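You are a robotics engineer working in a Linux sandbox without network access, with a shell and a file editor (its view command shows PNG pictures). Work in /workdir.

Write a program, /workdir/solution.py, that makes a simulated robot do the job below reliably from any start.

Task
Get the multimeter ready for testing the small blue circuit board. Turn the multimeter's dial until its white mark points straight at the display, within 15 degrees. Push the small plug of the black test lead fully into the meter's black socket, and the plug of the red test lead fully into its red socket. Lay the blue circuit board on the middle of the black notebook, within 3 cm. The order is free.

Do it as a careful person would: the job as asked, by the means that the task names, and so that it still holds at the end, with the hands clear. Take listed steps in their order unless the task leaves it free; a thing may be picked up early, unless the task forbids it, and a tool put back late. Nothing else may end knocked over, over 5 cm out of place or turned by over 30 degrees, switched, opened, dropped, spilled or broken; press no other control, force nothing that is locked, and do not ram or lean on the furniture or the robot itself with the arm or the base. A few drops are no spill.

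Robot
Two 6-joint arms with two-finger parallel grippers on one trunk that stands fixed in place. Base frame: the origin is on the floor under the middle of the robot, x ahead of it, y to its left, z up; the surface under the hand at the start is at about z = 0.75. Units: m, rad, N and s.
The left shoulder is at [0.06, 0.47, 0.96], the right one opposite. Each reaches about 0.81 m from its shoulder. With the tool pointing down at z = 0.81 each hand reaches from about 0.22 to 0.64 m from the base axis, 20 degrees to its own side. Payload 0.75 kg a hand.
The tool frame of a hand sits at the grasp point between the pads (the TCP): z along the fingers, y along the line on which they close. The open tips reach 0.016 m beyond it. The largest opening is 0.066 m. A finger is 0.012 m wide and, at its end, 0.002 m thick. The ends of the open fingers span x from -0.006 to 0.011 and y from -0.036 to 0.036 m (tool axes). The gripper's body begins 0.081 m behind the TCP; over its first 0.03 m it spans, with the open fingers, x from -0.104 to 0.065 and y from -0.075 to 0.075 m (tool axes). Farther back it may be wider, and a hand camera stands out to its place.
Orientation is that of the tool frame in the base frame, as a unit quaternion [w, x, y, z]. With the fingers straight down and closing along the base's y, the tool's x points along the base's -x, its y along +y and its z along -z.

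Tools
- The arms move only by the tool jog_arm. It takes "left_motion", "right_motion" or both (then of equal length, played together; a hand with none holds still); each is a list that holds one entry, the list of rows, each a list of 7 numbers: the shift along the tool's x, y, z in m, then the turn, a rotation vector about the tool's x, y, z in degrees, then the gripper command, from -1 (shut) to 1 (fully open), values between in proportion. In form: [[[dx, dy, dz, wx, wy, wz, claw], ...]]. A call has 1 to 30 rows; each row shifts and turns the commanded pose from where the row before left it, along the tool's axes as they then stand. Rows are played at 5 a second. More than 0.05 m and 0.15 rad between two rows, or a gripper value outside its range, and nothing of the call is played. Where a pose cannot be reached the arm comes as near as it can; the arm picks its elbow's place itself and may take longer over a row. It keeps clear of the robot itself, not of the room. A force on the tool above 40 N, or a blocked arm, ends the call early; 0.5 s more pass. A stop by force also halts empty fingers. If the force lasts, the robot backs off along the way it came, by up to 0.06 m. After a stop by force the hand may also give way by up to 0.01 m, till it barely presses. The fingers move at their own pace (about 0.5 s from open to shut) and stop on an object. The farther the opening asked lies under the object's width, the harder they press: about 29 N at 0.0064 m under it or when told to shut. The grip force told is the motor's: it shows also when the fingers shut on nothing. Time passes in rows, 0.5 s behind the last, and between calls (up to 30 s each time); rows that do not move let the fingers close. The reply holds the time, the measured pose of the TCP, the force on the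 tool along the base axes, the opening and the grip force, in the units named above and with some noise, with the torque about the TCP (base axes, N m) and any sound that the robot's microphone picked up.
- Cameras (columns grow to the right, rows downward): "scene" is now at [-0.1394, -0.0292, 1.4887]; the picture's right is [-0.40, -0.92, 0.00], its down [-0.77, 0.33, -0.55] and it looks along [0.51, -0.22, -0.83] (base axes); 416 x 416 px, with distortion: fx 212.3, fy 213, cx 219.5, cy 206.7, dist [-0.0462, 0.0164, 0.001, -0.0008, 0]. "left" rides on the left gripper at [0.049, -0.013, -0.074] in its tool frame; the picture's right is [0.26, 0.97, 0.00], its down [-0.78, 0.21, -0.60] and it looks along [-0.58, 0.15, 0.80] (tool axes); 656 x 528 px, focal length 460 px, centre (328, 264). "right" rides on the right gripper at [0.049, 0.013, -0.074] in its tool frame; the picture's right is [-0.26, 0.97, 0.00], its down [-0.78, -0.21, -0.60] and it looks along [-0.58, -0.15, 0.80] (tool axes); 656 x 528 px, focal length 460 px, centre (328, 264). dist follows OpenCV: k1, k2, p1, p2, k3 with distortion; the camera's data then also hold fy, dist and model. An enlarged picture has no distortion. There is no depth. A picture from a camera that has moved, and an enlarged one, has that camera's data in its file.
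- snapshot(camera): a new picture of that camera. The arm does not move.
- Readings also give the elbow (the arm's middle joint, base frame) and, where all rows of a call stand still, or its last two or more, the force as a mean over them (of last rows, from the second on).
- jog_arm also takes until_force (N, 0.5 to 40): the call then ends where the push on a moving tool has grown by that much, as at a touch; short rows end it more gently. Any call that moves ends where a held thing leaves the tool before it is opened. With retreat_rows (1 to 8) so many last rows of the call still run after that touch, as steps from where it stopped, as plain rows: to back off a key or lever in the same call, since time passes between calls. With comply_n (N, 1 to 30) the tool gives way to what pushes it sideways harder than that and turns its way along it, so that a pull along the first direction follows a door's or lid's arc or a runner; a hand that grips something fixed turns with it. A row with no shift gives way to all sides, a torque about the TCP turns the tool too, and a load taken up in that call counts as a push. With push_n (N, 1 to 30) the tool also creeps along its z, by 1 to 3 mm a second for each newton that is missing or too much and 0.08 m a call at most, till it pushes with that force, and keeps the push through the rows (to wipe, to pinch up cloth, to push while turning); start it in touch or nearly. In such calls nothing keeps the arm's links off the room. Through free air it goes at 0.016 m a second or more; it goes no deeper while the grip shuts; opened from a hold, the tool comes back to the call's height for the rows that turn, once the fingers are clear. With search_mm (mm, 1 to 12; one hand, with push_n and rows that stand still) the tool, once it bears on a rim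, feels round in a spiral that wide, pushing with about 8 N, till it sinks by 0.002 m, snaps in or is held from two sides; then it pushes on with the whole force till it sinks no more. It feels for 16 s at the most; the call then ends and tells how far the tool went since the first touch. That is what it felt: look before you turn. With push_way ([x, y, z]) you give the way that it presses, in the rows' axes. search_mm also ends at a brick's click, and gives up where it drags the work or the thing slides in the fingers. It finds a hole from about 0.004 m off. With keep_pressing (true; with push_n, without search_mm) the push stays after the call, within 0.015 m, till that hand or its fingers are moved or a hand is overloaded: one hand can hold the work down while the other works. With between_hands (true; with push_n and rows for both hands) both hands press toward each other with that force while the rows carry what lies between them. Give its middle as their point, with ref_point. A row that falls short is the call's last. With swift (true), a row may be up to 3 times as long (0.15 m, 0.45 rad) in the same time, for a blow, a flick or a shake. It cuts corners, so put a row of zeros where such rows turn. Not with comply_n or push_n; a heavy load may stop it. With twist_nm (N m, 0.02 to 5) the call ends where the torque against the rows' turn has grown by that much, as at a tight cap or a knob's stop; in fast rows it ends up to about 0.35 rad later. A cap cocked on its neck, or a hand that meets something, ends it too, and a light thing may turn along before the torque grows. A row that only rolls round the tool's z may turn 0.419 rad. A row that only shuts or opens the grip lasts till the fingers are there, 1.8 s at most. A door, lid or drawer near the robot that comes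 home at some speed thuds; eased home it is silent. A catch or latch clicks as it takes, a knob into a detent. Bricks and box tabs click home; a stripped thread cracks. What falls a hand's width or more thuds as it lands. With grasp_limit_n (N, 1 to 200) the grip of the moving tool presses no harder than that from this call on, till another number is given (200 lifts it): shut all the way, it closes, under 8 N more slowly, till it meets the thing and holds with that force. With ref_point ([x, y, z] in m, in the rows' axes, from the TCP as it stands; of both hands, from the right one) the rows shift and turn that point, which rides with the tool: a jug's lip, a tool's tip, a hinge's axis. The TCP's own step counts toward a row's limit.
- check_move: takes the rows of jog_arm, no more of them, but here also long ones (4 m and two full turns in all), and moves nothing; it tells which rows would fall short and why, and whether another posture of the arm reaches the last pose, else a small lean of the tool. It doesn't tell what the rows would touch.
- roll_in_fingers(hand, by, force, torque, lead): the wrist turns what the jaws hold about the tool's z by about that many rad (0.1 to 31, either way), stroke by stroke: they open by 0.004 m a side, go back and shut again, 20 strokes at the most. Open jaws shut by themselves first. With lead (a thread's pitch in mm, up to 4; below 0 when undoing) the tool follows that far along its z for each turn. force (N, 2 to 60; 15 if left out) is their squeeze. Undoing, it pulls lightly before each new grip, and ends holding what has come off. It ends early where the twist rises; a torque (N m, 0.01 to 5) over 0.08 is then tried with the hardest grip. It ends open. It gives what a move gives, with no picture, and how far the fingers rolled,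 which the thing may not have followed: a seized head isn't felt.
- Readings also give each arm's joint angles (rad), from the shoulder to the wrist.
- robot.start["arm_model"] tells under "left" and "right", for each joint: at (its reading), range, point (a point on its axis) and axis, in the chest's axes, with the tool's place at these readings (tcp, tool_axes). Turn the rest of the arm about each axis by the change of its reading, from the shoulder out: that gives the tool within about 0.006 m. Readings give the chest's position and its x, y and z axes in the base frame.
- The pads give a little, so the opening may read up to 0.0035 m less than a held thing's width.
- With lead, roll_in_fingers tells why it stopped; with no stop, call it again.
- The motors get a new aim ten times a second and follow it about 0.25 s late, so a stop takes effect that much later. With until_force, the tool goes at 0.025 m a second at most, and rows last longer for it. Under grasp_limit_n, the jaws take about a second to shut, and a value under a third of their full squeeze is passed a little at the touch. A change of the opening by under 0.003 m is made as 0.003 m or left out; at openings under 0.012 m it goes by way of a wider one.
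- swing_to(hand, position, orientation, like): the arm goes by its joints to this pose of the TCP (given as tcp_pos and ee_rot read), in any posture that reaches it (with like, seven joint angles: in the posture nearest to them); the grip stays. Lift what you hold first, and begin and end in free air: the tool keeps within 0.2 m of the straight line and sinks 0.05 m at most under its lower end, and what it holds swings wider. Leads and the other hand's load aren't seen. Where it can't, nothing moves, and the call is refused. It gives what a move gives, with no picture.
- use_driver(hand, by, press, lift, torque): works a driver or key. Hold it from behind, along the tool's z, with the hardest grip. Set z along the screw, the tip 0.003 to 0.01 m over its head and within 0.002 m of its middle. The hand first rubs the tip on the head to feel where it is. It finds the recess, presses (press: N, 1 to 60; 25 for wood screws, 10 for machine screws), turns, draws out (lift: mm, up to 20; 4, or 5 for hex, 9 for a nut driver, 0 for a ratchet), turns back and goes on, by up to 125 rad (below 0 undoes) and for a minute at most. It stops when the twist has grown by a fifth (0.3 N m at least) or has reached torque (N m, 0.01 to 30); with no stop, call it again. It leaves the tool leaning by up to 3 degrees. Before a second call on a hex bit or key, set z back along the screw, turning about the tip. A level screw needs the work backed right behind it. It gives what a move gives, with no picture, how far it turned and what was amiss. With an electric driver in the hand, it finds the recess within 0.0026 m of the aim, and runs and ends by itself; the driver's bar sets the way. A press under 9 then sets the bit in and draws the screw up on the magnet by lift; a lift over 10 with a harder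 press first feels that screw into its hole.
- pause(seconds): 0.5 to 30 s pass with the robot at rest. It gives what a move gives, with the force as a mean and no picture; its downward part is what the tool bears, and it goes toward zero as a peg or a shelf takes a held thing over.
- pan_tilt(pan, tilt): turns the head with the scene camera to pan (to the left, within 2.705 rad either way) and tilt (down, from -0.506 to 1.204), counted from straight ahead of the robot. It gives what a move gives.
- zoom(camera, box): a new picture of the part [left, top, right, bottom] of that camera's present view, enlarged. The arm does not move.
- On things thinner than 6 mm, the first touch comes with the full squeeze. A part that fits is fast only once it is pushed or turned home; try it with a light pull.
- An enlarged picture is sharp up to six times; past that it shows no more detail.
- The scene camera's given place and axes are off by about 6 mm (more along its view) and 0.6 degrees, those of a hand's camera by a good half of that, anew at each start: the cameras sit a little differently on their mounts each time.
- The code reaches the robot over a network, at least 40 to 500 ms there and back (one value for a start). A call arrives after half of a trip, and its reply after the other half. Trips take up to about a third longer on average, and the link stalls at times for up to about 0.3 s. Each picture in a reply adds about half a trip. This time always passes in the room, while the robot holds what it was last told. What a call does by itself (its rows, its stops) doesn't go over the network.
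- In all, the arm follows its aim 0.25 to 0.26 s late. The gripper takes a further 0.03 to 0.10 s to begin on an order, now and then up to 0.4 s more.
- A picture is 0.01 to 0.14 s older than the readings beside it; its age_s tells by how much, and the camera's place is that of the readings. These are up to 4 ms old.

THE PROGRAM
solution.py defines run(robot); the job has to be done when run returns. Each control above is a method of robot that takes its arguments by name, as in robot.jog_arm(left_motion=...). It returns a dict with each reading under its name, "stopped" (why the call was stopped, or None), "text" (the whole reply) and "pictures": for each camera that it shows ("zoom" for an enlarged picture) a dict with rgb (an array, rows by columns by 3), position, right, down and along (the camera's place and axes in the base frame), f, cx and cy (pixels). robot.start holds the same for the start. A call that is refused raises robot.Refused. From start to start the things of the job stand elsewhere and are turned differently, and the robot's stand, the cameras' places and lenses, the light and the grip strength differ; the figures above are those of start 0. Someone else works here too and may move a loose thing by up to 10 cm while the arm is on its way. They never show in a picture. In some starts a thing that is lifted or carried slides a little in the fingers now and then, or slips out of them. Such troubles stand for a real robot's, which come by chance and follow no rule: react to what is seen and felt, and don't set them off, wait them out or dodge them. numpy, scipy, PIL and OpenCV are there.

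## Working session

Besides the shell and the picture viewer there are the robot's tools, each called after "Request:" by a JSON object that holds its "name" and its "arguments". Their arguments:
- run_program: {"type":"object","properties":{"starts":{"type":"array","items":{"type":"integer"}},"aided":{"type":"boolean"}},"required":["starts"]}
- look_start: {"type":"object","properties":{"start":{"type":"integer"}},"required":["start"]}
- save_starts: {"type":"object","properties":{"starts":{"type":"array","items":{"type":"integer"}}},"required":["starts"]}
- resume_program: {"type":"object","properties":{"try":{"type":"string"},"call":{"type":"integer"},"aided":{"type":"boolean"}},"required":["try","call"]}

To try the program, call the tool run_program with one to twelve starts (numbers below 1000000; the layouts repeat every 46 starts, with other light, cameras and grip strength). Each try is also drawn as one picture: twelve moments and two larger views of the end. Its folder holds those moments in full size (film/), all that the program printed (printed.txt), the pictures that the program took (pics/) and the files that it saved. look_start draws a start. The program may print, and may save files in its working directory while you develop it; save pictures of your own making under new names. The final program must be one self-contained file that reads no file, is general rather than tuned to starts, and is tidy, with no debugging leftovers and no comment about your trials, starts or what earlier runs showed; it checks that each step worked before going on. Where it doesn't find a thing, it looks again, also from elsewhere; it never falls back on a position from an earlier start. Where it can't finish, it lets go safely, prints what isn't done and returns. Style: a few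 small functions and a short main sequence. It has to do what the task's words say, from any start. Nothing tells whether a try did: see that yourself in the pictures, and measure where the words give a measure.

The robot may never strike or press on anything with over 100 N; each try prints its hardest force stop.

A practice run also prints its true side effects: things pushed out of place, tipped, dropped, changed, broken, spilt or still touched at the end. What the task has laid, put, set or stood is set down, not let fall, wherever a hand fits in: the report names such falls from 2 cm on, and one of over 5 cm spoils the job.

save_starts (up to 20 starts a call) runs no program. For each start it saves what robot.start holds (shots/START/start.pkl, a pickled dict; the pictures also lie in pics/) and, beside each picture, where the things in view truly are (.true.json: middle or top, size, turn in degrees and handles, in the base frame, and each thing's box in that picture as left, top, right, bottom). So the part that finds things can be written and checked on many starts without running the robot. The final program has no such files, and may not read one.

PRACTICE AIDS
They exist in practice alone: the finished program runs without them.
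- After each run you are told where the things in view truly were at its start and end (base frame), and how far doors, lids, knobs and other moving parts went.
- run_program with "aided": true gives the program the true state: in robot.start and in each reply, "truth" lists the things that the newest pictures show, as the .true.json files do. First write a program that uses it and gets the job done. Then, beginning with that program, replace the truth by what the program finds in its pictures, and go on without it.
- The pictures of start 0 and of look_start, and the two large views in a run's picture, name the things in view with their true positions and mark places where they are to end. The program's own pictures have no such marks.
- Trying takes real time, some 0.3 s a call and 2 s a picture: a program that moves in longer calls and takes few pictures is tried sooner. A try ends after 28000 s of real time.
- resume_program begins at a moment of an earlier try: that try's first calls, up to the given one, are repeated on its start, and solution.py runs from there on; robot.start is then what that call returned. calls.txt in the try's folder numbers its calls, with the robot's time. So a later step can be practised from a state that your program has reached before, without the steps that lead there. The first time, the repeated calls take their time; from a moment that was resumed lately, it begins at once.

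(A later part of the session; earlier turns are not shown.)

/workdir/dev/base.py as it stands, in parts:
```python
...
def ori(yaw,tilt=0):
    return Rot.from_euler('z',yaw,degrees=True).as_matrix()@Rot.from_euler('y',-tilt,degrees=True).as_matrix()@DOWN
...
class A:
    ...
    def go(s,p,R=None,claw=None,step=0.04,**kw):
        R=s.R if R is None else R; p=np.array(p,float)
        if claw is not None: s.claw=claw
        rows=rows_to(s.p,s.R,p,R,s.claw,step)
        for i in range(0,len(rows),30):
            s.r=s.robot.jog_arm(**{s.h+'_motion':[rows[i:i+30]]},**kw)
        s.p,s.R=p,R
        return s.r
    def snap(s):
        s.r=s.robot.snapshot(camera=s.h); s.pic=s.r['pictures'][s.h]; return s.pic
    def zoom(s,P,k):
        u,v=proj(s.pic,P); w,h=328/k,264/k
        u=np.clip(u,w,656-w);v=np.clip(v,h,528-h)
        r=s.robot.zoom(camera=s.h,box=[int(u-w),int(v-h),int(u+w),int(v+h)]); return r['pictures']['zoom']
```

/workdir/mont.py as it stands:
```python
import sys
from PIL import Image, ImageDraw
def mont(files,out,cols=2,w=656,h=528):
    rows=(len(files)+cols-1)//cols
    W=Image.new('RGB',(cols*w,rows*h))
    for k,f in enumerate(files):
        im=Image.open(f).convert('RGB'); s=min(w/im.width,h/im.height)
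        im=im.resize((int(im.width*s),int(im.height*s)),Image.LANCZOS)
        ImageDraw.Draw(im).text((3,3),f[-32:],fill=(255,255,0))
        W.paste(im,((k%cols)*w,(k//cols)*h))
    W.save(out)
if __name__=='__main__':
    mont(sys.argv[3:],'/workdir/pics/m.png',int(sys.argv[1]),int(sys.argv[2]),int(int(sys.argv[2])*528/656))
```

View /workdir/pics/m.png

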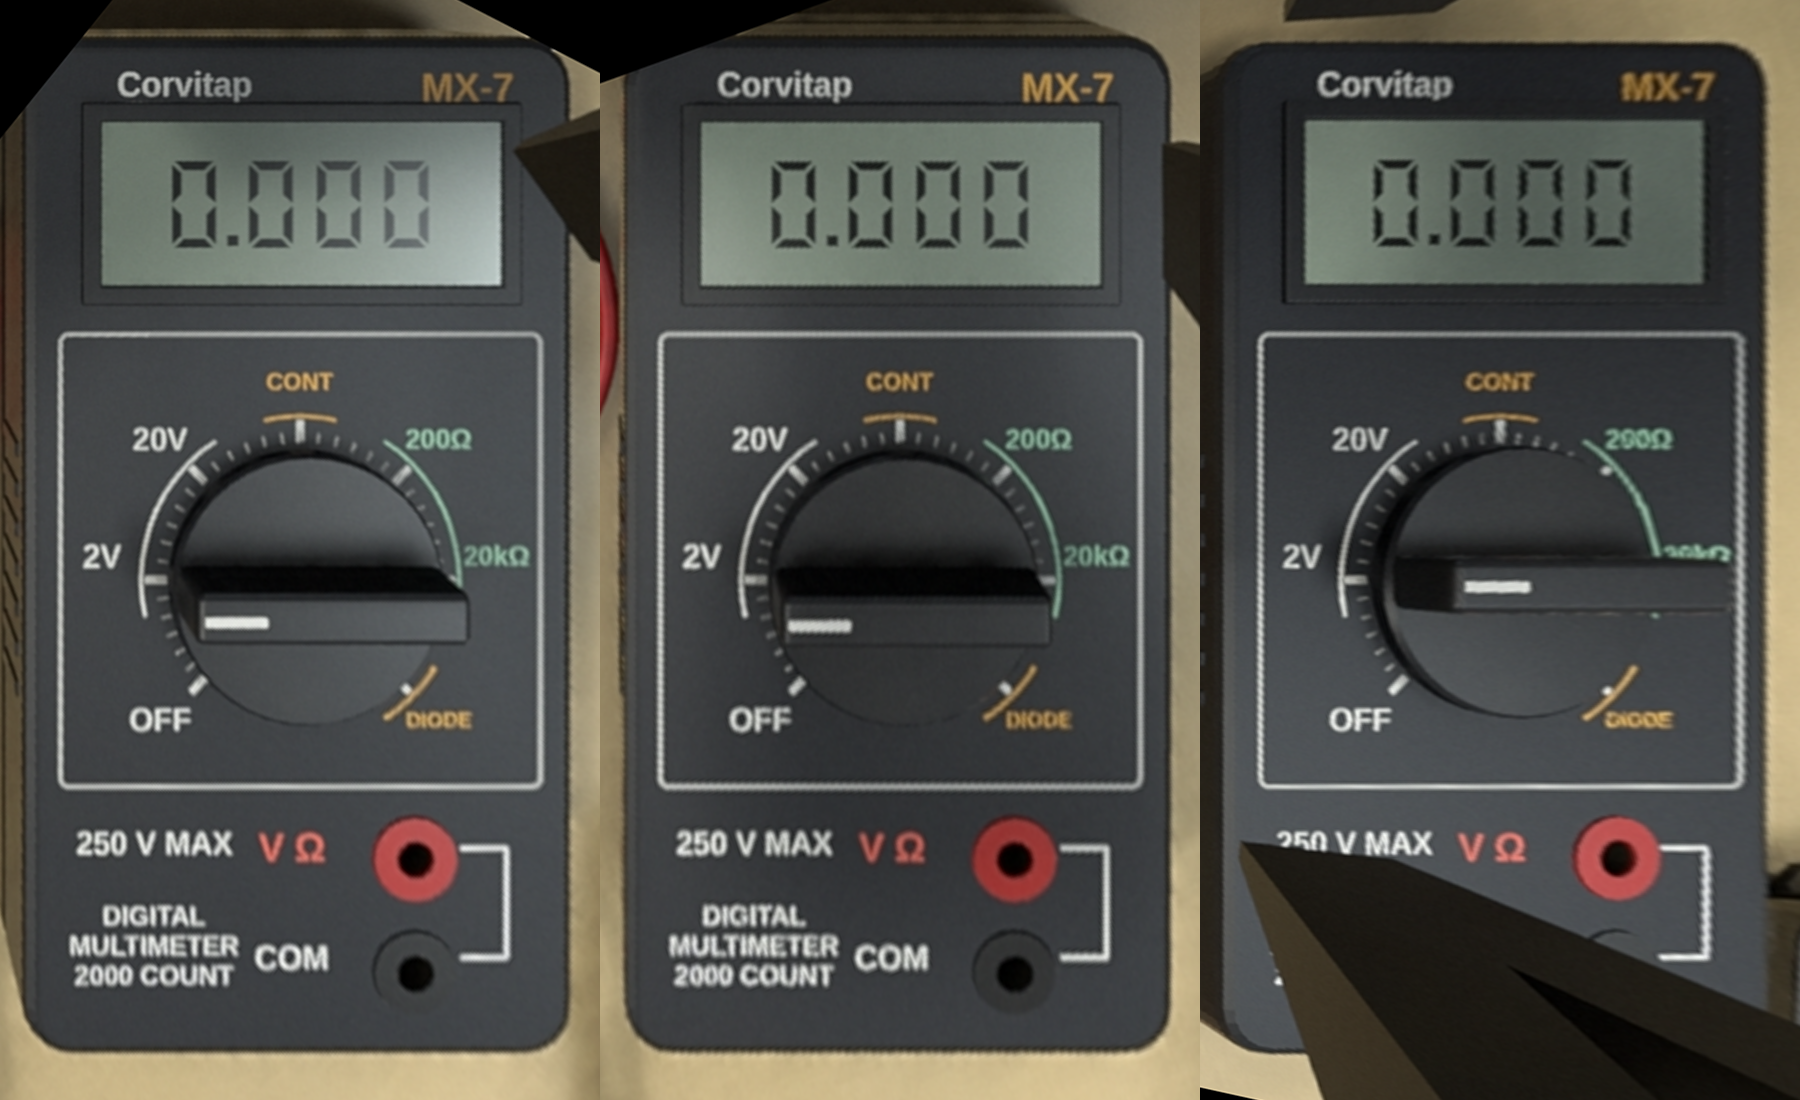

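```bash
cd /workdir; cat > dev/e3.py <<'E'
def projd(pic,P):
    d=np.array(P)-pic['position']; z=d@pic['along']; x=d@pic['right']/z;y=d@pic['down']/z
    k1,k2,p1,p2,k3=pic['dist'];r2=x*x+y*y;k=1+k1*r2+k2*r2*r2
    return np.array([pic['cx']+pic['f']*x*k,pic['cy']+pic['fy']*y*k])
def run(robot):
    L=A(robot,'left');Rt=A(robot,'right')
    log={'start':robot.start}
    L.go([0.33,0.30,1.02],ori(0,0));Rt.go([0.36,-0.36,1.02],ori(0,0))
    r=robot.pan_tilt(pan=0,tilt=0.98)
    r=robot.snapshot(camera='scene');sc=r['pictures']['scene'];log['scene']=r
    zs=[]
    for P in ([0.32,0.12,.75],[0.32,-0.16,.75],[0.55,0.10,.75],[0.55,-0.16,.75]):
        u,v=projd(sc,P);w=sc['f']*0.2
        zs.append(robot.zoom(camera='scene',box=[int(u-w),int(v-w),int(u+w),int(v+w)]))
    log['zooms']=zs
    hs=[]
    for a,s in ((L,1),(Rt,-1)):
        a.go([0.27,0.10*s,0.96],ori(0,-25));a.snap();hs.append(a.r)
        a.go([0.30,0.30*s,0.86],ori(0,0));a.snap();hs.append(a.r)
        for c in (0,-0.7,-1):
            a.go(a.p,claw=c);a.snap();hs.append(a.r)
        a.go([0.33,0.33*s,1.02],ori(0,0),claw=1)
    log['hands']=hs
    pickle.dump(log,open('log.pkl','wb'))
E
cat dev/base.py dev/e3.py > solution.py
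```

```text
(no output)
```

Request:
{"name": "run_program", "arguments": {"starts": [0,2,3], "aided": true}}

```text
start 0: the program ran to its end; ended at 30 s after 30 calls; force stops 1, the hardest at 40 N; side effects: computer is still touched; picture: runs/004_start0/film.png
truly, at the start (base frame, m): range dial middle [0.349, -0.048, 0.78], turned to 45.0 degrees (shut 0.0, open 270.0); multimeter middle [0.353, -0.048, 0.763], turned -95.0 degrees; salvaged circuit board middle [0.3, -0.166, 0.754], turned -109.0 degrees; notebook middle [0.59, -0.138, 0.756], turned -90.0 degrees; test probe middle [0.348, 0.19, 0.755], turned -90.0 degrees; small battery middle [0.479, 0.138, 0.759], turned -78.0 degrees; case screw middle [0.502, 0.057, 0.756], turned 50.0 degrees; case screw middle [0.516, 0.047, 0.756], turned -50.0 degrees; power resistor middle [0.486, -0.408, 0.758], turned -84.0 degrees; test lead middle [0.27, -0.082, 0.753]; ruler middle [0.426, -0.36, 0.751], turned -90.0 degrees; small battery middle [0.461, 0.196, 0.759], turned -87.0 degrees; test lead middle [0.244, 0.162, 0.743]; case screw middle [0.529, 0.056, 0.756], turned 5.0 degrees; screw tray middle [0.525, 0.05, 0.756], turned -94.0 degrees; small battery middle [0.524, 0.139, 0.759], turned -98.0 degrees
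truly, at the end (base frame, m): range dial middle [0.349, -0.048, 0.78], turned to 45.0 degrees (shut 0.0, open 270.0); test lead plug middle [0.332, -0.259, 0.757], turned 128.0 degrees; multimeter middle [0.353, -0.048, 0.763], turned -95.0 degrees; salvaged circuit board middle [0.3, -0.166, 0.754], turned -109.0 degrees; notebook middle [0.59, -0.138, 0.756], turned -90.0 degrees; test probe middle [0.348, 0.19, 0.755], turned -90.0 degrees; test probe middle [0.292, -0.26, 0.755], turned -90.0 degrees; spare circuit board middle [0.37, -0.24, 0.754], turned -90.0 degrees; ruler middle [0.426, -0.36, 0.751], turned -90.0 degrees; steel parts dish middle [0.3, -0.48, 0.771], turned -90.0 degrees; small battery middle [0.461, 0.196, 0.759], turned -87.0 degrees; glass fuse middle [0.492, -0.303, 0.757], turned -98.0 degrees; test lead middle [0.244, 0.162, 0.743]; power resistor middle [0.486, -0.408, 0.758], turned -84.0 degrees; computer tower middle [0.609, 0.402, 0.935], turned -86.0 degrees; small battery middle [0.495, 0.195, 0.759], turned -91.0 degrees
truly, parts that move: range dial turns from 0 (shut) to 270 (open) degrees: 45 at the start, 45 to 45 on the way, 45 at the end

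start 2: the program ran to its end; ended at 27 s after 30 calls; force stops 1, the hardest at 40 N; side effects: computer is still touched; picture: runs/004_start2/film.png
truly, at the start (base frame, m): range dial middle [0.366, -0.05, 0.78], turned to 45.0 degrees (shut 0.0, open 270.0); multimeter middle [0.37, -0.05, 0.763], turned -90.0 degrees; salvaged circuit board middle [0.346, -0.128, 0.754], turned 168.0 degrees; notebook middle [0.603, -0.176, 0.756], turned -180.0 degrees; test probe middle [0.352, 0.14, 0.755], turned -90.0 degrees; test lead middle [0.296, 0.144, 0.752]; small battery middle [0.479, 0.088, 0.759], turned -78.0 degrees; small battery middle [0.461, 0.146, 0.759], turned -87.0 degrees; test lead middle [0.279, -0.054, 0.754]; case screw middle [0.502, 0.008, 0.756], turned 50.0 degrees; small battery middle [0.495, 0.145, 0.759], turned -91.0 degrees; glass fuse middle [0.492, -0.352, 0.757], turned -98.0 degrees; small battery middle [0.524, 0.089, 0.759], turned -98.0 degrees; battery tray middle [0.51, 0.12, 0.758], turned -88.0 degrees; spare circuit board middle [0.37, -0.29, 0.754], turned -90.0 degrees; case screw middle [0.516, -0.003, 0.756], turned -50.0 degrees
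truly, at the end (base frame, m): range dial middle [0.366, -0.05, 0.78], turned to 45.0 degrees (shut 0.0, open 270.0); test lead plug middle [0.367, -0.221, 0.757], turned -66.0 degrees; multimeter middle [0.37, -0.05, 0.763], turned -90.0 degrees; salvaged circuit board middle [0.346, -0.128, 0.754], turned 168.0 degrees; notebook middle [0.603, -0.176, 0.756], turned -180.0 degrees; test probe middle [0.352, 0.14, 0.755], turned -90.0 degrees; test lead middle [0.296, 0.144, 0.752]; test probe middle [0.288, -0.31, 0.755], turned -90.0 degrees; spare circuit board middle [0.37, -0.29, 0.754], turned -90.0 degrees; ruler middle [0.426, -0.41, 0.751], turned -90.0 degrees; glass fuse middle [0.492, -0.352, 0.757], turned -98.0 degrees; computer tower middle [0.595, 0.373, 0.935], turned -93.0 degrees; steel parts dish middle [0.3, -0.53, 0.771], turned -90.0 degrees; power resistor middle [0.486, -0.458, 0.758], turned -84.0 degrees; blown fuse middle [0.532, -0.354, 0.757], turned -88.0 degrees; battery tray middle [0.51, 0.12, 0.758], turned -88.0 degrees
truly, parts that move: range dial turns from 0 (shut) to 270 (open) degrees: 45 at the start, 45 to 45 on the way, 45 at the end

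start 3: the program ran to its end; ended at 30 s after 30 calls; force stops 0; side effects: computer is still touched; picture: runs/004_start3/film.png
truly, at the start (base frame, m): range dial middle [0.28, -0.019, 0.78], turned to 45.0 degrees (shut 0.0, open 270.0); test lead plug middle [0.408, -0.117, 0.758], turned 94.0 degrees; multimeter middle [0.276, -0.019, 0.763], turned 95.0 degrees; salvaged circuit board middle [0.39, -0.036, 0.754], turned -16.0 degrees; notebook middle [0.56, -0.13, 0.756], turned -90.0 degrees; spare circuit board middle [0.37, -0.24, 0.754], turned -90.0 degrees; test probe middle [0.292, -0.26, 0.755], turned -89.0 degrees; glass fuse middle [0.492, -0.303, 0.757], turned -98.0 degrees; ruler middle [0.426, -0.36, 0.751], turned -90.0 degrees; blown fuse middle [0.532, -0.304, 0.757], turned -88.0 degrees; test lead middle [0.285, -0.018, 0.758]; glass fuse middle [0.572, -0.305, 0.757], turned -78.0 degrees; test probe middle [0.348, 0.19, 0.755], turned -90.0 degrees; parts tray middle [0.535, -0.37, 0.758], turned -92.0 degrees; test lead middle [0.285, 0.225, 0.753]; power resistor middle [0.53, -0.41, 0.758], turned -89.0 degrees
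truly, at the end (base frame, m): range dial middle [0.28, -0.019, 0.78], turned to 45.0 degrees (shut 0.0, open 270.0); test lead plug middle [0.408, -0.117, 0.758], turned 94.0 degrees; multimeter middle [0.276, -0.019, 0.763], turned 95.0 degrees; salvaged circuit board middle [0.39, -0.036, 0.754], turned -16.0 degrees; notebook middle [0.56, -0.13, 0.756], turned -90.0 degrees; test probe middle [0.292, -0.26, 0.755], turned -89.0 degrees; test lead middle [0.285, 0.225, 0.753]; spare circuit board middle [0.37, -0.24, 0.754], turned -90.0 degrees; ruler middle [0.426, -0.36, 0.751], turned -90.0 degrees; test probe middle [0.348, 0.19, 0.755], turned -90.0 degrees; steel parts dish middle [0.3, -0.48, 0.771], turned -90.0 degrees; glass fuse middle [0.492, -0.303, 0.757], turned -98.0 degrees; power resistor middle [0.486, -0.408, 0.758], turned -84.0 degrees; computer tower middle [0.606, 0.411, 0.937], turned -88.0 degrees; small battery middle [0.461, 0.196, 0.759], turned -87.0 degrees; blown fuse middle [0.532, -0.304, 0.757], turned -88.0 degrees
truly, parts that move: range dial turns from 0 (shut) to 270 (open) degrees: 45 at the start, 45 to 45 on the way, 45 at the end
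```

```bash
cd /workdir/runs/004_start0; grep -h -o '"name": "computer tower"[^}]*' ../../shots/*/pics/*.true.json | sort -u | cut -c1-150 | head -20; python3 -c "
import pickle
l=pickle.load(open('log.pkl','rb'))
for r in [l['scene']]+l['zooms']+l['hands']:
  for t in r['truth']:
    if 'tower' in t['name'] or 'dish' in t['name']: print(t)
" | sort -u; cd pics; ls *.png | tr '\n' ' '; f=($(ls *zoom.png)); l=($(ls *left.png)); r=($(ls *right.png)); python3 /workdir/mont.py 4 480 ${f[@]} ${l[@]:1:2} ${l[@]:4:2} ${r[@]:1:2} ${r[@]:4:2}
```

```text
{'name': 'computer tower', 'centre': [0.598, 0.419, 0.935], 'size': [0.27, 0.352, 0.37], 'yaw': -91.0, 'tilt': 0, 'foot_top_z': [0.75, 1.12]}
{'name': 'computer tower', 'centre': [0.609, 0.403, 0.935], 'size': [0.27, 0.352, 0.37], 'yaw': -86.0, 'tilt': 0, 'foot_top_z': [0.75, 1.12]}
{'name': 'steel parts dish', 'centre': [0.3, -0.48, 0.771], 'size': [0.15, 0.146, 0.042], 'yaw': -90.0, 'tilt': 0, 'foot_top_z': [0.75, 0.792]}
000_left.png 000_right.png 000_scene.png 005_scene.png 006_zoom.png 007_zoom.png 008_zoom.png 009_zoom.png 011_left.png 014_left.png 016_left.png 018_left.png 020_left.png 024_right.png 026_right.png 029_right.png 031_right.png 033_right.png 
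```

View /workdir/pics/m.png

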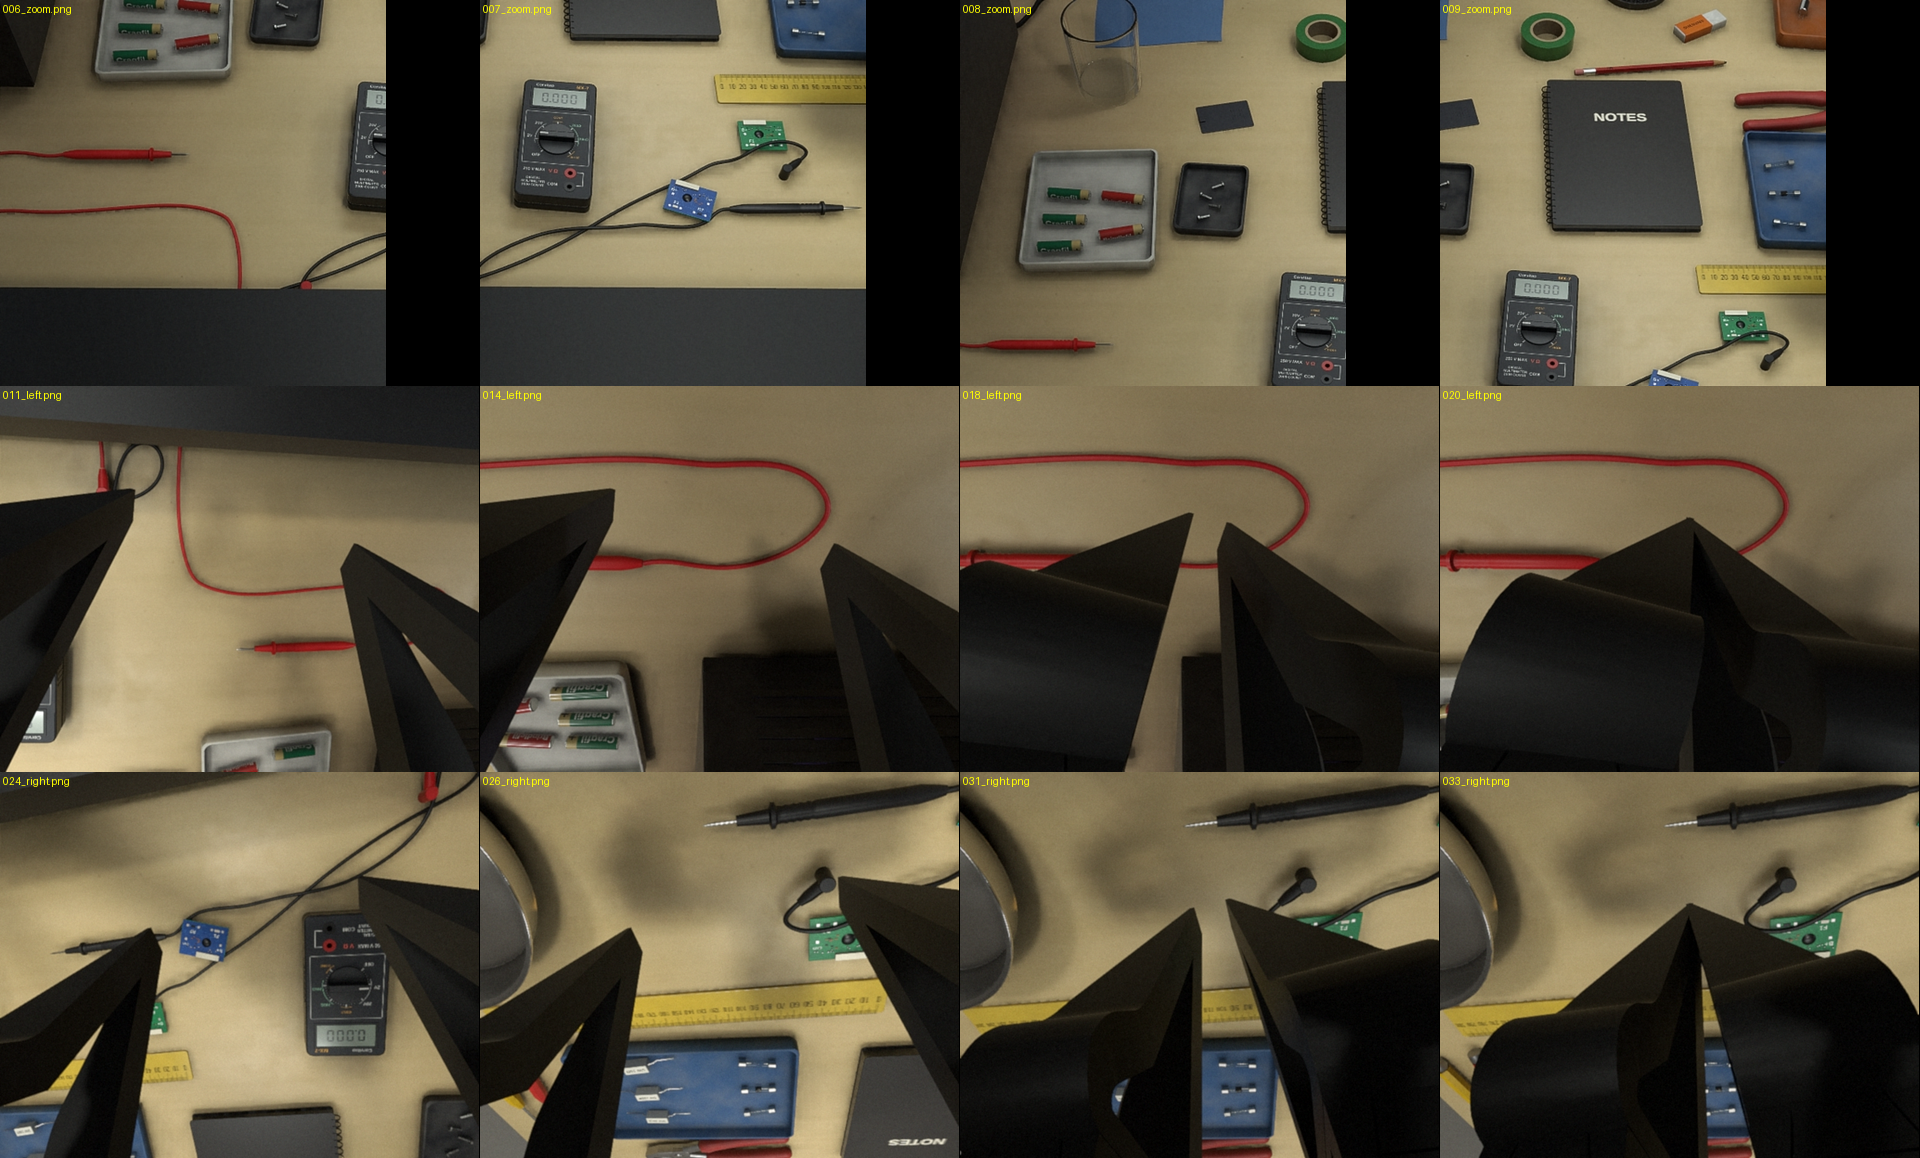

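```bash
cd /workdir; cat > dev/geo.py <<'E'
import cv2
import numpy as np
from scipy.optimize import least_squares
from scipy.spatial.transform import Rotation

MM = 0.001
DESK = 0.75
UP = np.array([0.0, 0.0, 1.0])


def frame(origin=(0, 0, 0), axes=np.eye(3)):
    pose = np.eye(4)
    pose[:3, :3], pose[:3, 3] = axes, origin
    return pose


def turn(axis, degrees):
    return frame(axes=Rotation.from_euler(axis, degrees, degrees=True).as_matrix())


def level(origin, yaw=0.0):
    return frame(origin) @ turn("z", yaw)


def heading(pose):
    return np.degrees(np.arctan2(pose[1, 0], pose[0, 0]))


def inverse(pose):
    return np.linalg.inv(pose)


def apply(pose, points):
    return np.asarray(points, float) @ pose[:3, :3].T + pose[:3, 3]


def nudged(pose, step):
    """The pose shifted by step[:3] and turned by step[3:], in its own axes."""
    return pose @ frame(step[:3], Rotation.from_rotvec(step[3:]).as_matrix())


def step_to(pose, goal):
    change = inverse(pose) @ goal
    return np.r_[change[:3, 3], Rotation.from_matrix(change[:3, :3]).as_rotvec()]


def wrap(degrees):
    return (degrees + 180) % 360 - 180


def norm(vector):
    return np.linalg.norm(vector, axis=-1)


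def downward(yaw, tilt=0.0):
    """Tool axes with the fingers down, the camera facing along yaw, the tips tilted forward."""
    return turn("z", yaw) @ turn("y", 180 - tilt)


class View:
    """A picture with its camera."""

    def __init__(self, picture, shift=0.0):
        axes = np.column_stack([picture["right"], picture["down"], picture["along"]])
        self.pose = frame(picture["position"] + shift, Rotation.from_matrix(axes).as_matrix())
        self.rgb = np.asarray(picture["rgb"], np.float32)
        self.f, self.centre = picture["f"], np.array([picture["cx"], picture["cy"]])
        self.size = np.array(self.rgb.shape[1::-1])

    def project(self, points):
        local = apply(inverse(self.pose), points)
        return self.centre + self.f * local[..., :2] / np.maximum(local[..., 2:], MM)

    def on_plane(self, pixels, plane):
        """Where the rays through these pixels meet a frame's plane z = 0, in that frame."""
        camera = inverse(plane) @ self.pose
        flat = (np.asarray(pixels) - self.centre) / self.f
        rays = np.concatenate([flat, np.ones_like(flat[..., :1])], -1) @ camera[:3, :3].T
        return camera[:3, 3] - rays * camera[2, 3] / rays[..., 2:]

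    def plan(self, plane, half, pitch):
        """The plane z = 0 of a frame as seen from straight above, and where it is in view."""
        xs, ys = (np.arange(-round(h / pitch), round(h / pitch) + 1) * pitch for h in half)
        grid = np.dstack([*np.meshgrid(xs, -ys), np.zeros((len(ys), len(xs)))])
        pixels = self.project(apply(plane, grid)).astype(np.float32)
        blur = 0.4 * self.f * pitch / norm(plane[:3, 3] - self.pose[:3, 3])
        source = cv2.GaussianBlur(self.rgb, (0, 0), max(blur, 0.3))
        image = cv2.remap(source, pixels, None, cv2.INTER_LINEAR, borderMode=cv2.BORDER_REPLICATE)
        return image, ((pixels >= 0) & (pixels <= self.size - 1)).all(-1)


def plan_point(image, pixels, pitch):
    """Plan pixels (column, row) as points of the plan's frame."""
    flat = (np.asarray(pixels, float) - (np.array(image.shape[1::-1]) - 1) / 2) * [pitch, -pitch]
    return np.concatenate([flat, np.zeros_like(flat[..., :1])], -1)
E
cat > dev/meter.py <<'E'

FACE_Z = DESK + 26 * MM
FACE_HALF = (34 * MM, 68 * MM)
FACE_PITCH = 0.25 * MM
SOCKETS = {"red": np.array([14.2, -34.6, 0.7]) * MM, "black": np.array([14.2, -48.7, 0.7]) * MM}


def sketch(shapes, half, pitch, ground):
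    """Draws (colour, outline in mm, line width or 0 for filled) shapes as a plan."""
    fine = 4
    middle = np.array([round(h / pitch) for h in half])
    image = np.full((*(fine * (2 * middle[::-1] + 1)), 3), ground, np.uint8)
    for colour, outline, width in shapes:
        pixels = (np.array(outline) * [MM, -MM] / pitch + middle + 0.5) * fine - 0.5
        pixels = [np.int32(np.round(pixels * 16))]
        if width:
            cv2.polylines(image, pixels, False, colour, max(1, round(width * MM / pitch * fine)), shift=4)
        else:
            cv2.fillPoly(image, pixels, colour, shift=4)
    return cv2.resize(image, 2 * middle + 1, interpolation=cv2.INTER_AREA).astype(np.float32)


def box(left, low, right, high):
    return [(left, low), (right, low), (right, high), (left, high), (left, low)]


def arc(x, y, radius, first=0, last=360):
    angles = np.radians(np.linspace(first, last, 40))
    return np.column_stack([x + radius * np.cos(angles), y + radius * np.sin(angles)])


def meter_sketch(half, pitch):
    white = (200, 200, 200)
    shapes = [((60, 62, 66), box(-34, -59, 34, 67), 0),
              ((135, 150, 135), box(-25, 36.9, 25, 57.4), 0),
              (white, box(-30, -25.8, 30, 30.8), 0.75),
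              (white, [(20, -33.5), (26, -33.5), (26, -47.3), (20, -47.3)], 0.75),
              (white, arc(0, 0, 20, 121, 193), 0.7),
              ((120, 170, 140), arc(0, 0, 20, -13, 59), 0.7),
              ((40, 40, 42), arc(0, 0, 16.5), 0),
              ((170, 60, 60), arc(14.2, -34.6, 5.2), 0),
              ((10, 10, 10), arc(14.2, -34.6, 2.2), 0),
              ((10, 10, 10), arc(14.2, -48.7, 2.2), 0)]
    shapes += [(white, [arc(0, 0, r, a)[0] for r in (17, 19.8)], 1.1) for a in range(0, 226, 45)]
    return sketch(shapes, half, pitch, (190, 170, 125))


def detail(image, pitch, size):
    """Log brightness without what is wider than size."""
    grey = np.log(image.mean(-1) + 25)
    return grey - cv2.GaussianBlur(grey, (0, 0), size / pitch)


def best_match(image, template, yaws, pitch):
    """Score, place and yaw at which a square template fits a plan best."""
    side = template.shape[0]
    image = cv2.copyMakeBorder(image, *[side // 2] * 4, cv2.BORDER_CONSTANT, value=0)
    found = []
    for yaw in yaws:
        matrix = cv2.getRotationMatrix2D(((side - 1) / 2,) * 2, float(yaw), 1)
        turned = cv2.warpAffine(template, matrix, (side, side))
        scores = cv2.matchTemplate(image, turned / np.sum(turned ** 2), cv2.TM_CCORR)
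        _, score, _, pixel = cv2.minMaxLoc(scores)
        found.append((score, level(plan_point(scores, pixel, pitch), yaw)))
    return max(found, key=lambda entry: entry[0])


def subpixel_peak(scores):
    _, top, _, (x, y) = cv2.minMaxLoc(scores)
    if not (0 < x < scores.shape[1] - 1 and 0 < y < scores.shape[0] - 1):
        return 0.0, np.zeros(2)
    cuts = np.array([scores[y, x - 1:x + 2], scores[y - 1:y + 2, x]])
    bend = np.minimum(cuts[:, 0] - 2 * cuts[:, 1] + cuts[:, 2], -1e-6)
    return top, [x, y] + (cuts[:, 0] - cuts[:, 2]) / (2 * bend) - (len(scores) - 1) / 2


class Face:
    """The meter's face as a pattern of patches by which its pose is found in a picture."""

    PATCH = 16

    def __init__(self, image, usable=True):
        self.pattern = detail(image, FACE_PITCH, 2 * MM)
        spots = plan_point(image, np.dstack(np.indices(image.shape[:2])[::-1]), FACE_PITCH) / MM
        mask = (norm(spots) > 20) & (abs(spots[..., 0]) < 30.5) & (abs(spots[..., 1] - 4) < 58) & usable
        mask &= (abs(spots[..., 0]) > 21) | (abs(spots[..., 1] - 47) > 8)
        corners = cv2.goodFeaturesToTrack(self.pattern, 120, 0.02, 12, mask=np.uint8(mask), blockSize=13)
        self.corners = np.int32(corners[:, 0])

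    def matches(self, view, pose, reach):
        """Points of the face and the pixels at which the view shows them."""
        pad = round(reach / FACE_PITCH) + self.PATCH
        image, seen = view.plan(pose, np.add(FACE_HALF, pad * FACE_PITCH), FACE_PITCH)
        now = detail(image, FACE_PITCH, 2 * MM)
        pairs = []
        for corner in self.corners:
            x, y = corner
            patch = cv2.getRectSubPix(self.pattern, (2 * self.PATCH + 1,) * 2, (float(x), float(y)))
            window = now[y:y + 2 * pad + 1, x:x + 2 * pad + 1]
            score, shift = subpixel_peak(cv2.matchTemplate(window, patch, cv2.TM_CCOEFF_NORMED))
            if score > 0.62 and seen[int(y + pad + shift[1]), int(x + pad + shift[0])]:
                pairs.append([corner, corner + shift])
        points = plan_point(self.pattern, np.reshape(pairs, (-1, 2, 2)), FACE_PITCH)
        return points[:, 0], view.project(apply(pose, points[:, 1]))

    def track(self, view, pose, reaches=(6 * MM, 3 * MM, 1.5 * MM, 1 * MM)):
        """The face's pose in the view, from a guess, and the number of patches that agree."""
        guess, agree = pose, 0
        for reach in reaches:
            points, pixels = self.matches(view, pose, reach)
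            if len(points) < 5:
                return guess, 0
            scale = norm(pose[:3, 3] - view.pose[:3, 3]) / view.f

            def misses(step):
                moved = nudged(pose, step)
                prior = step_to(guess, moved) / [0.1, 0.1, 0.1, 0.3, 0.3, 0.3]
                return np.r_[(view.project(apply(moved, points)) - pixels).ravel() * scale / (reach / 6), prior]

            fit = least_squares(misses, np.zeros(6), loss="cauchy", x_scale=[1, 1, 1, 20, 20, 20])
            pose = nudged(pose, fit.x)
            agree = np.sum(norm(view.project(apply(pose, points)) - pixels) * scale < 0.35 * MM)
        return pose, agree


def spot_meter(view, guess, reach=0.05, yaws=range(-12, 13, 3)):
    pitch = MM
    image, seen = view.plan(guess, (reach + 0.07,) * 2, pitch)
    template = detail(meter_sketch((0.075, 0.075), pitch), pitch, 4 * MM)
    score, pose = best_match(detail(image, pitch, 4 * MM) * seen, template, yaws, pitch)
    return score, guess @ pose
E
cat > a4.py <<'E'
exec(open('dev/geo.py').read()+open('dev/meter.py').read())
import pickle,time
np.set_printoptions(precision=4,suppress=True,linewidth=200)
log=pickle.load(open('runs/003_start1/log.pkl','rb'))
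F=Face(meter_sketch(FACE_HALF,FACE_PITCH));print(len(F.corners))
o=[]
for r,z in log:
  for pic in (z,r['pictures']['left']):
    v=View(pic);t=time.time()
    s,T=spot_meter(v,level([0.417,0.065,FACE_Z],4))
    T,n=F.track(v,T);print(round(s,2),n,T[:3,3],Rotation.from_matrix(T[:3,:3]).as_rotvec(degrees=True),time.time()-t)
    o.append(v.plan(T,FACE_HALF,FACE_PITCH)[0])
F2=Face(o[2]);print(len(F2.corners))
for r,z in log:
  for pic in (z,r['pictures']['left']):
    v=View(pic);t=time.time()
    s,T=spot_meter(v,level([0.417,0.065,FACE_Z],4))
    T,n=F2.track(v,T);print(round(s,2),n,T[:3,3],Rotation.from_matrix(T[:3,:3]).as_rotvec(degrees=True),time.time()-t)
E
python3 a4.py
```

```text
15
0.22 14 [0.4256 0.0717 0.7658] [ 4.3916 -2.8258  4.546 ] 0.4203982353210449
0.22 13 [0.4254 0.0717 0.7659] [ 4.4795 -2.8346  4.5231] 0.3521087169647217
0.24 13 [0.4312 0.0737 0.7674] [ 4.5764 -4.1818  5.0924] 0.3318824768066406
0.24 13 [0.4309 0.0738 0.7675] [ 4.7249 -4.1745  5.0389] 0.31045079231262207
0.32 11 [0.4285 0.0639 0.7764] [ 2.3873 -3.5844  4.0228] 0.3329780101776123
0.32 11 [0.4284 0.064  0.7763] [ 2.3955 -3.6959  4.0796] 0.3555631637573242
0.16 7 [0.3982 0.0515 0.7606] [2.5404 2.4852 0.9865] 0.355618953704834
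0.19 0 [0.388 0.093 0.776] [0. 0. 1.] 0.08749699592590332
52
0.22 52 [0.4255 0.0717 0.7658] [ 4.4292 -2.8102  4.5764] 0.5702216625213623
0.22 52 [0.4254 0.0717 0.7658] [ 4.4172 -2.8265  4.5599] 0.5594887733459473
0.24 52 [0.4312 0.0737 0.7674] [ 4.5649 -4.1723  5.0894] 0.577476978302002
0.24 52 [0.431  0.0738 0.7674] [ 4.6508 -4.1791  5.0313] 0.5604367256164551
0.32 36 [0.4284 0.0639 0.7763] [ 2.153  -3.7127  4.027 ] 0.5804152488708496
0.32 35 [0.4284 0.0639 0.7762] [ 2.1271 -3.6852  4.0437] 0.5819058418273926
0.16 4 [0.3956 0.0533 0.7522] [-9.7417 -5.2561  4.4195] 0.601006031036377
0.19 0 [0.388 0.093 0.776] [0. 0. 1.] 0.4168581962585449
```

```bash
cd /workdir; cat > dev/arm0.py <<'E'


JOINTS = [0, 1, 3, 4, 5, 6]
OPENING = 66 * MM


class Arm:
    def __init__(self, robot, name):
        self.robot, self.name = robot, name
        model = robot.start["arm_model"][name]
        chest = frame(robot.start["chest position"], np.transpose(robot.start["chest axes"]))
        self.zero = np.array(model["at"])[JOINTS]
        self.limits = np.array(model["range"])[JOINTS]
        self.points = apply(chest, np.array(model["point"])[JOINTS])
        axes = np.array(model["axis"])[JOINTS] @ chest[:3, :3].T
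        self.axes = axes / norm(axes)[:, None]
        self.read(robot.start)
        self.tool = self.pose
        self.command, self.claw = self.pose, 1.0
        self.mount = np.zeros(3)

    def read(self, reply):
        self.reply = reply
        w, x, y, z = reply[self.name + "_ee_rot"]
        self.pose = frame(reply[self.name + "_tcp_pos"], Rotation.from_quat([x, y, z, w]).as_matrix())
        self.q = np.array(reply[self.name + "_joint angles"])[JOINTS]
        self.width = reply[self.name + "_width"]
        self.force = np.array(reply[self.name + "_ft_force"])
        return reply

    def forward(self, q):
        """The tool's pose at these joint angles, and the Jacobian in the tool's axes."""
        pose, axes, points = np.eye(4), [], []
        for axis, point, angle in zip(self.axes, self.points, q - self.zero):
            axes.append(pose[:3, :3] @ axis)
            points.append(apply(pose, point))
            rotation = cv2.Rodrigues(axis * angle)[0]
            pose = pose @ frame(point - rotation @ point, rotation)
        pose = pose @ self.tool
        shifts = np.cross(axes, pose[:3, 3] - points)
        return pose, np.hstack([shifts @ pose[:3, :3], np.array(axes) @ pose[:3, :3]]).T

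    def joints_for(self, goal):
        """Elbow-up joint angles for a pose, or None where it is out of reach."""
        out = goal[:3, 3] - 0.2 * goal[:3, 2] - self.points[1]
        bearing = np.degrees(np.arctan2(out[1], out[0]))
        if norm(out) > 0.598:
            return None
        q = np.array([np.radians(bearing) * self.axes[0, 2], 0.5, 1.2, 0.0, 1.3, 0.0])
        q[5] = np.radians(wrap(heading(goal) - 180 - bearing)) * -self.axes[0, 2]
        for _ in range(30):
            pose, jacobian = self.forward(q)
            miss = step_to(pose, goal)
            if norm(miss) < 1e-5:
                inside = (q > self.limits[:, 0] + 0.05) & (q < self.limits[:, 1] - 0.05)
                return q if inside.all() else None
            q += np.clip(np.linalg.solve(jacobian, miss), -0.3, 0.3)
        return None

    def rows(self, poses):
        rows = []
        for pose in poses:
            step = step_to(self.command, pose)
            rows.append([*step[:3].tolist(), *np.degrees(step[3:]).tolist(), float(self.claw)])
            self.command = pose
        return rows

    def play(self, poses, **options):
        rows = self.rows(poses)
        for first in range(0, len(rows), 30):
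            self.read(self.robot.jog_arm(**{self.name + "_motion": [rows[first:first + 30]]}, **options))
            if self.reply["stopped"]:
                break
        return self.reply

    def move(self, goal, stride=0.04, **options):
        start, q = self.command, self.joints_for(goal)
        change = step_to(start, goal)
        if norm(change[3:]) < 1.0 and abs(q[5] - self.q[5]) < 1.5:
            count = max(1, int(np.ceil(max(norm(change[:3]) / stride, norm(change[3:]) / 0.14))))
            return self.play([nudged(start, change * k / count) for k in range(1, count + 1)], **options)
        q0 = self.joints_for(start)
        for count in range(4, 90):
            poses = [frame(start[:3, 3] + (goal - start)[:3, 3] * t, self.forward(q0 + (q - q0) * t)[0][:3, :3])
                     for t in np.linspace(0, 1, count + 1)]
            steps = np.array([step_to(a, b) for a, b in zip(poses, poses[1:])])
            if norm(steps[:, :3]).max() < stride and norm(steps[:, 3:]).max() < 0.14:
                return self.play(poses[1:], **options)

    def view(self, point=None, zoom=1.0):
        if point is None:
            picture = self.read(self.robot.snapshot(camera=self.name))["pictures"][self.name]
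        return View(picture, self.pose[:3, :3] @ self.mount)
E
cat > dev/e4.py <<'E'
import pickle
def truth(r,name):
    return [t for t in r['truth'] if t['name']==name]
def park(a):
    s=1 if a.name=='left' else -1
    a.move(frame([0.25,0.30*s,1.0])@downward(-45*s))
def run(robot):
    rng=np.random.default_rng(1)
    arms=[Arm(robot,'left'),Arm(robot,'right')]
    d=truth(robot.start,'range dial')[0];m=truth(robot.start,'multimeter')[0]
    T0=level([*d['pivot'][:2],FACE_Z],m['yaw'])
    F=Face(meter_sketch(FACE_HALF,FACE_PITCH))
    log=[]
    for a in arms: park(a)
    for a in arms:
        sh=a.points[1];b=np.degrees(np.arctan2(T0[1,3]-sh[1],T0[0,3]-sh[0]))
        def rec(tag):
            v=a.view();s,T=spot_meter(v,T0);T,n=F.track(v,T)
            log.append(dict(arm=a.name,tag=tag,q=a.q,pose=a.pose,cmd=a.command,cam=v.pose,T=T,n=n,force=a.force,torque=a.reply[a.name+'_ft_torque'],stop=a.reply['stopped']))
        k=0
        for dy,tilt in [(0,0),(0,15),(0,-15),(45,20),(45,-20),(90,0),(90,20),(90,-20),(140,0),(140,-25),(0,5),(-45,20),(-45,-20),(-90,0),(-90,20),(-90,-20),(-140,-10),(0,-5),(0,25)]:
            g=frame(T0[:3,3])@downward(b+dy,tilt)@frame([0.04+rng.uniform(-.01,.02),0,-0.09-rng.uniform(0,.03)])
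            if a.joints_for(g) is None or g[2,3]<0.83: print('skip',a.name,dy,tilt);continue
            a.move(g);rec((dy,tilt))
        g=frame(T0[:3,3])@downward(b,12)@frame([0.04,0,-0.09])
        if a.joints_for(g) is None: park(a);continue
        a.move(g);q=a.joints_for(g)
        for j,amp in ((0,0.012),(3,0.03),(4,0.03),(5,0.03)):
            for s in (3,2,1,0,-1,-2,-1,0,1):
                q1=q.copy();q1[j]+=s*amp;a.move(a.forward(q1)[0]);rec(('j',j,s))
        a.move(frame([0,0,0.05])@a.command);park(a)
    pickle.dump(dict(log=log,start=robot.start,T0=T0),open('log.pkl','wb'))
E
cat dev/geo.py dev/meter.py dev/arm0.py dev/e4.py > solution.py; cat > a5.py <<'E'
exec(open('solution.py').read())
class R: pass
r=R();r.start=pickle.load(open('shots/3/start.pkl','rb'))
for n in ('left','right'):
    a=Arm(r,n);print(a.q,a.joints_for(a.pose))
    for y in (-160,-90,0,90,160): print(y,a.joints_for(frame([.3,0,.85])@downward(y,10)))
E
python3 a5.py
```

```text
[1.059 0.325 1.101 0.    1.73  1.058] [1.05872000e+00 3.24108725e-01 1.10183320e+00 1.69999893e-04
 1.72944807e+00 1.05732000e+00]
-160 [ 1.03355248  0.74707259  1.13834016  0.17726818  1.29283708 -1.8103047 ]
-90 [ 1.06695857  0.62108664  1.37040667  0.09901184  0.99977495 -0.55057245]
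0 [ 1.15895073  0.67497806  1.2720087  -0.17591399  1.13052077  1.22950871]
90 [ 1.12631201  0.85792492  0.92907965 -0.07435352  1.51158075  2.707914  ]
160 [ 1.05529332  0.83257716  0.9772939   0.11298003  1.4647047  -2.4542628 ]
[0.709 0.138 1.566 0.    1.45  0.707] [7.08950001e-01 1.37709899e-01 1.56608046e+00 1.51895416e-10
 1.45036965e+00 7.06510000e-01]
-160 [ 1.0560436   0.83290452  0.97614302  0.11258786  1.46493243 -2.45439258]
-90 [ 1.1264135   0.85786093  0.92868226 -0.07408102  1.51146863  2.70696878]
0 [ 1.15861448  0.67613216  1.26929098 -0.17505903  1.13230852  1.22760706]
90 [ 1.06750729  0.62279561  1.36667965  0.09833905  1.00236622 -0.55045971]
160 [ 1.03448457  0.74802922  1.13598962  0.1765076   1.29391334 -1.80993555]
```

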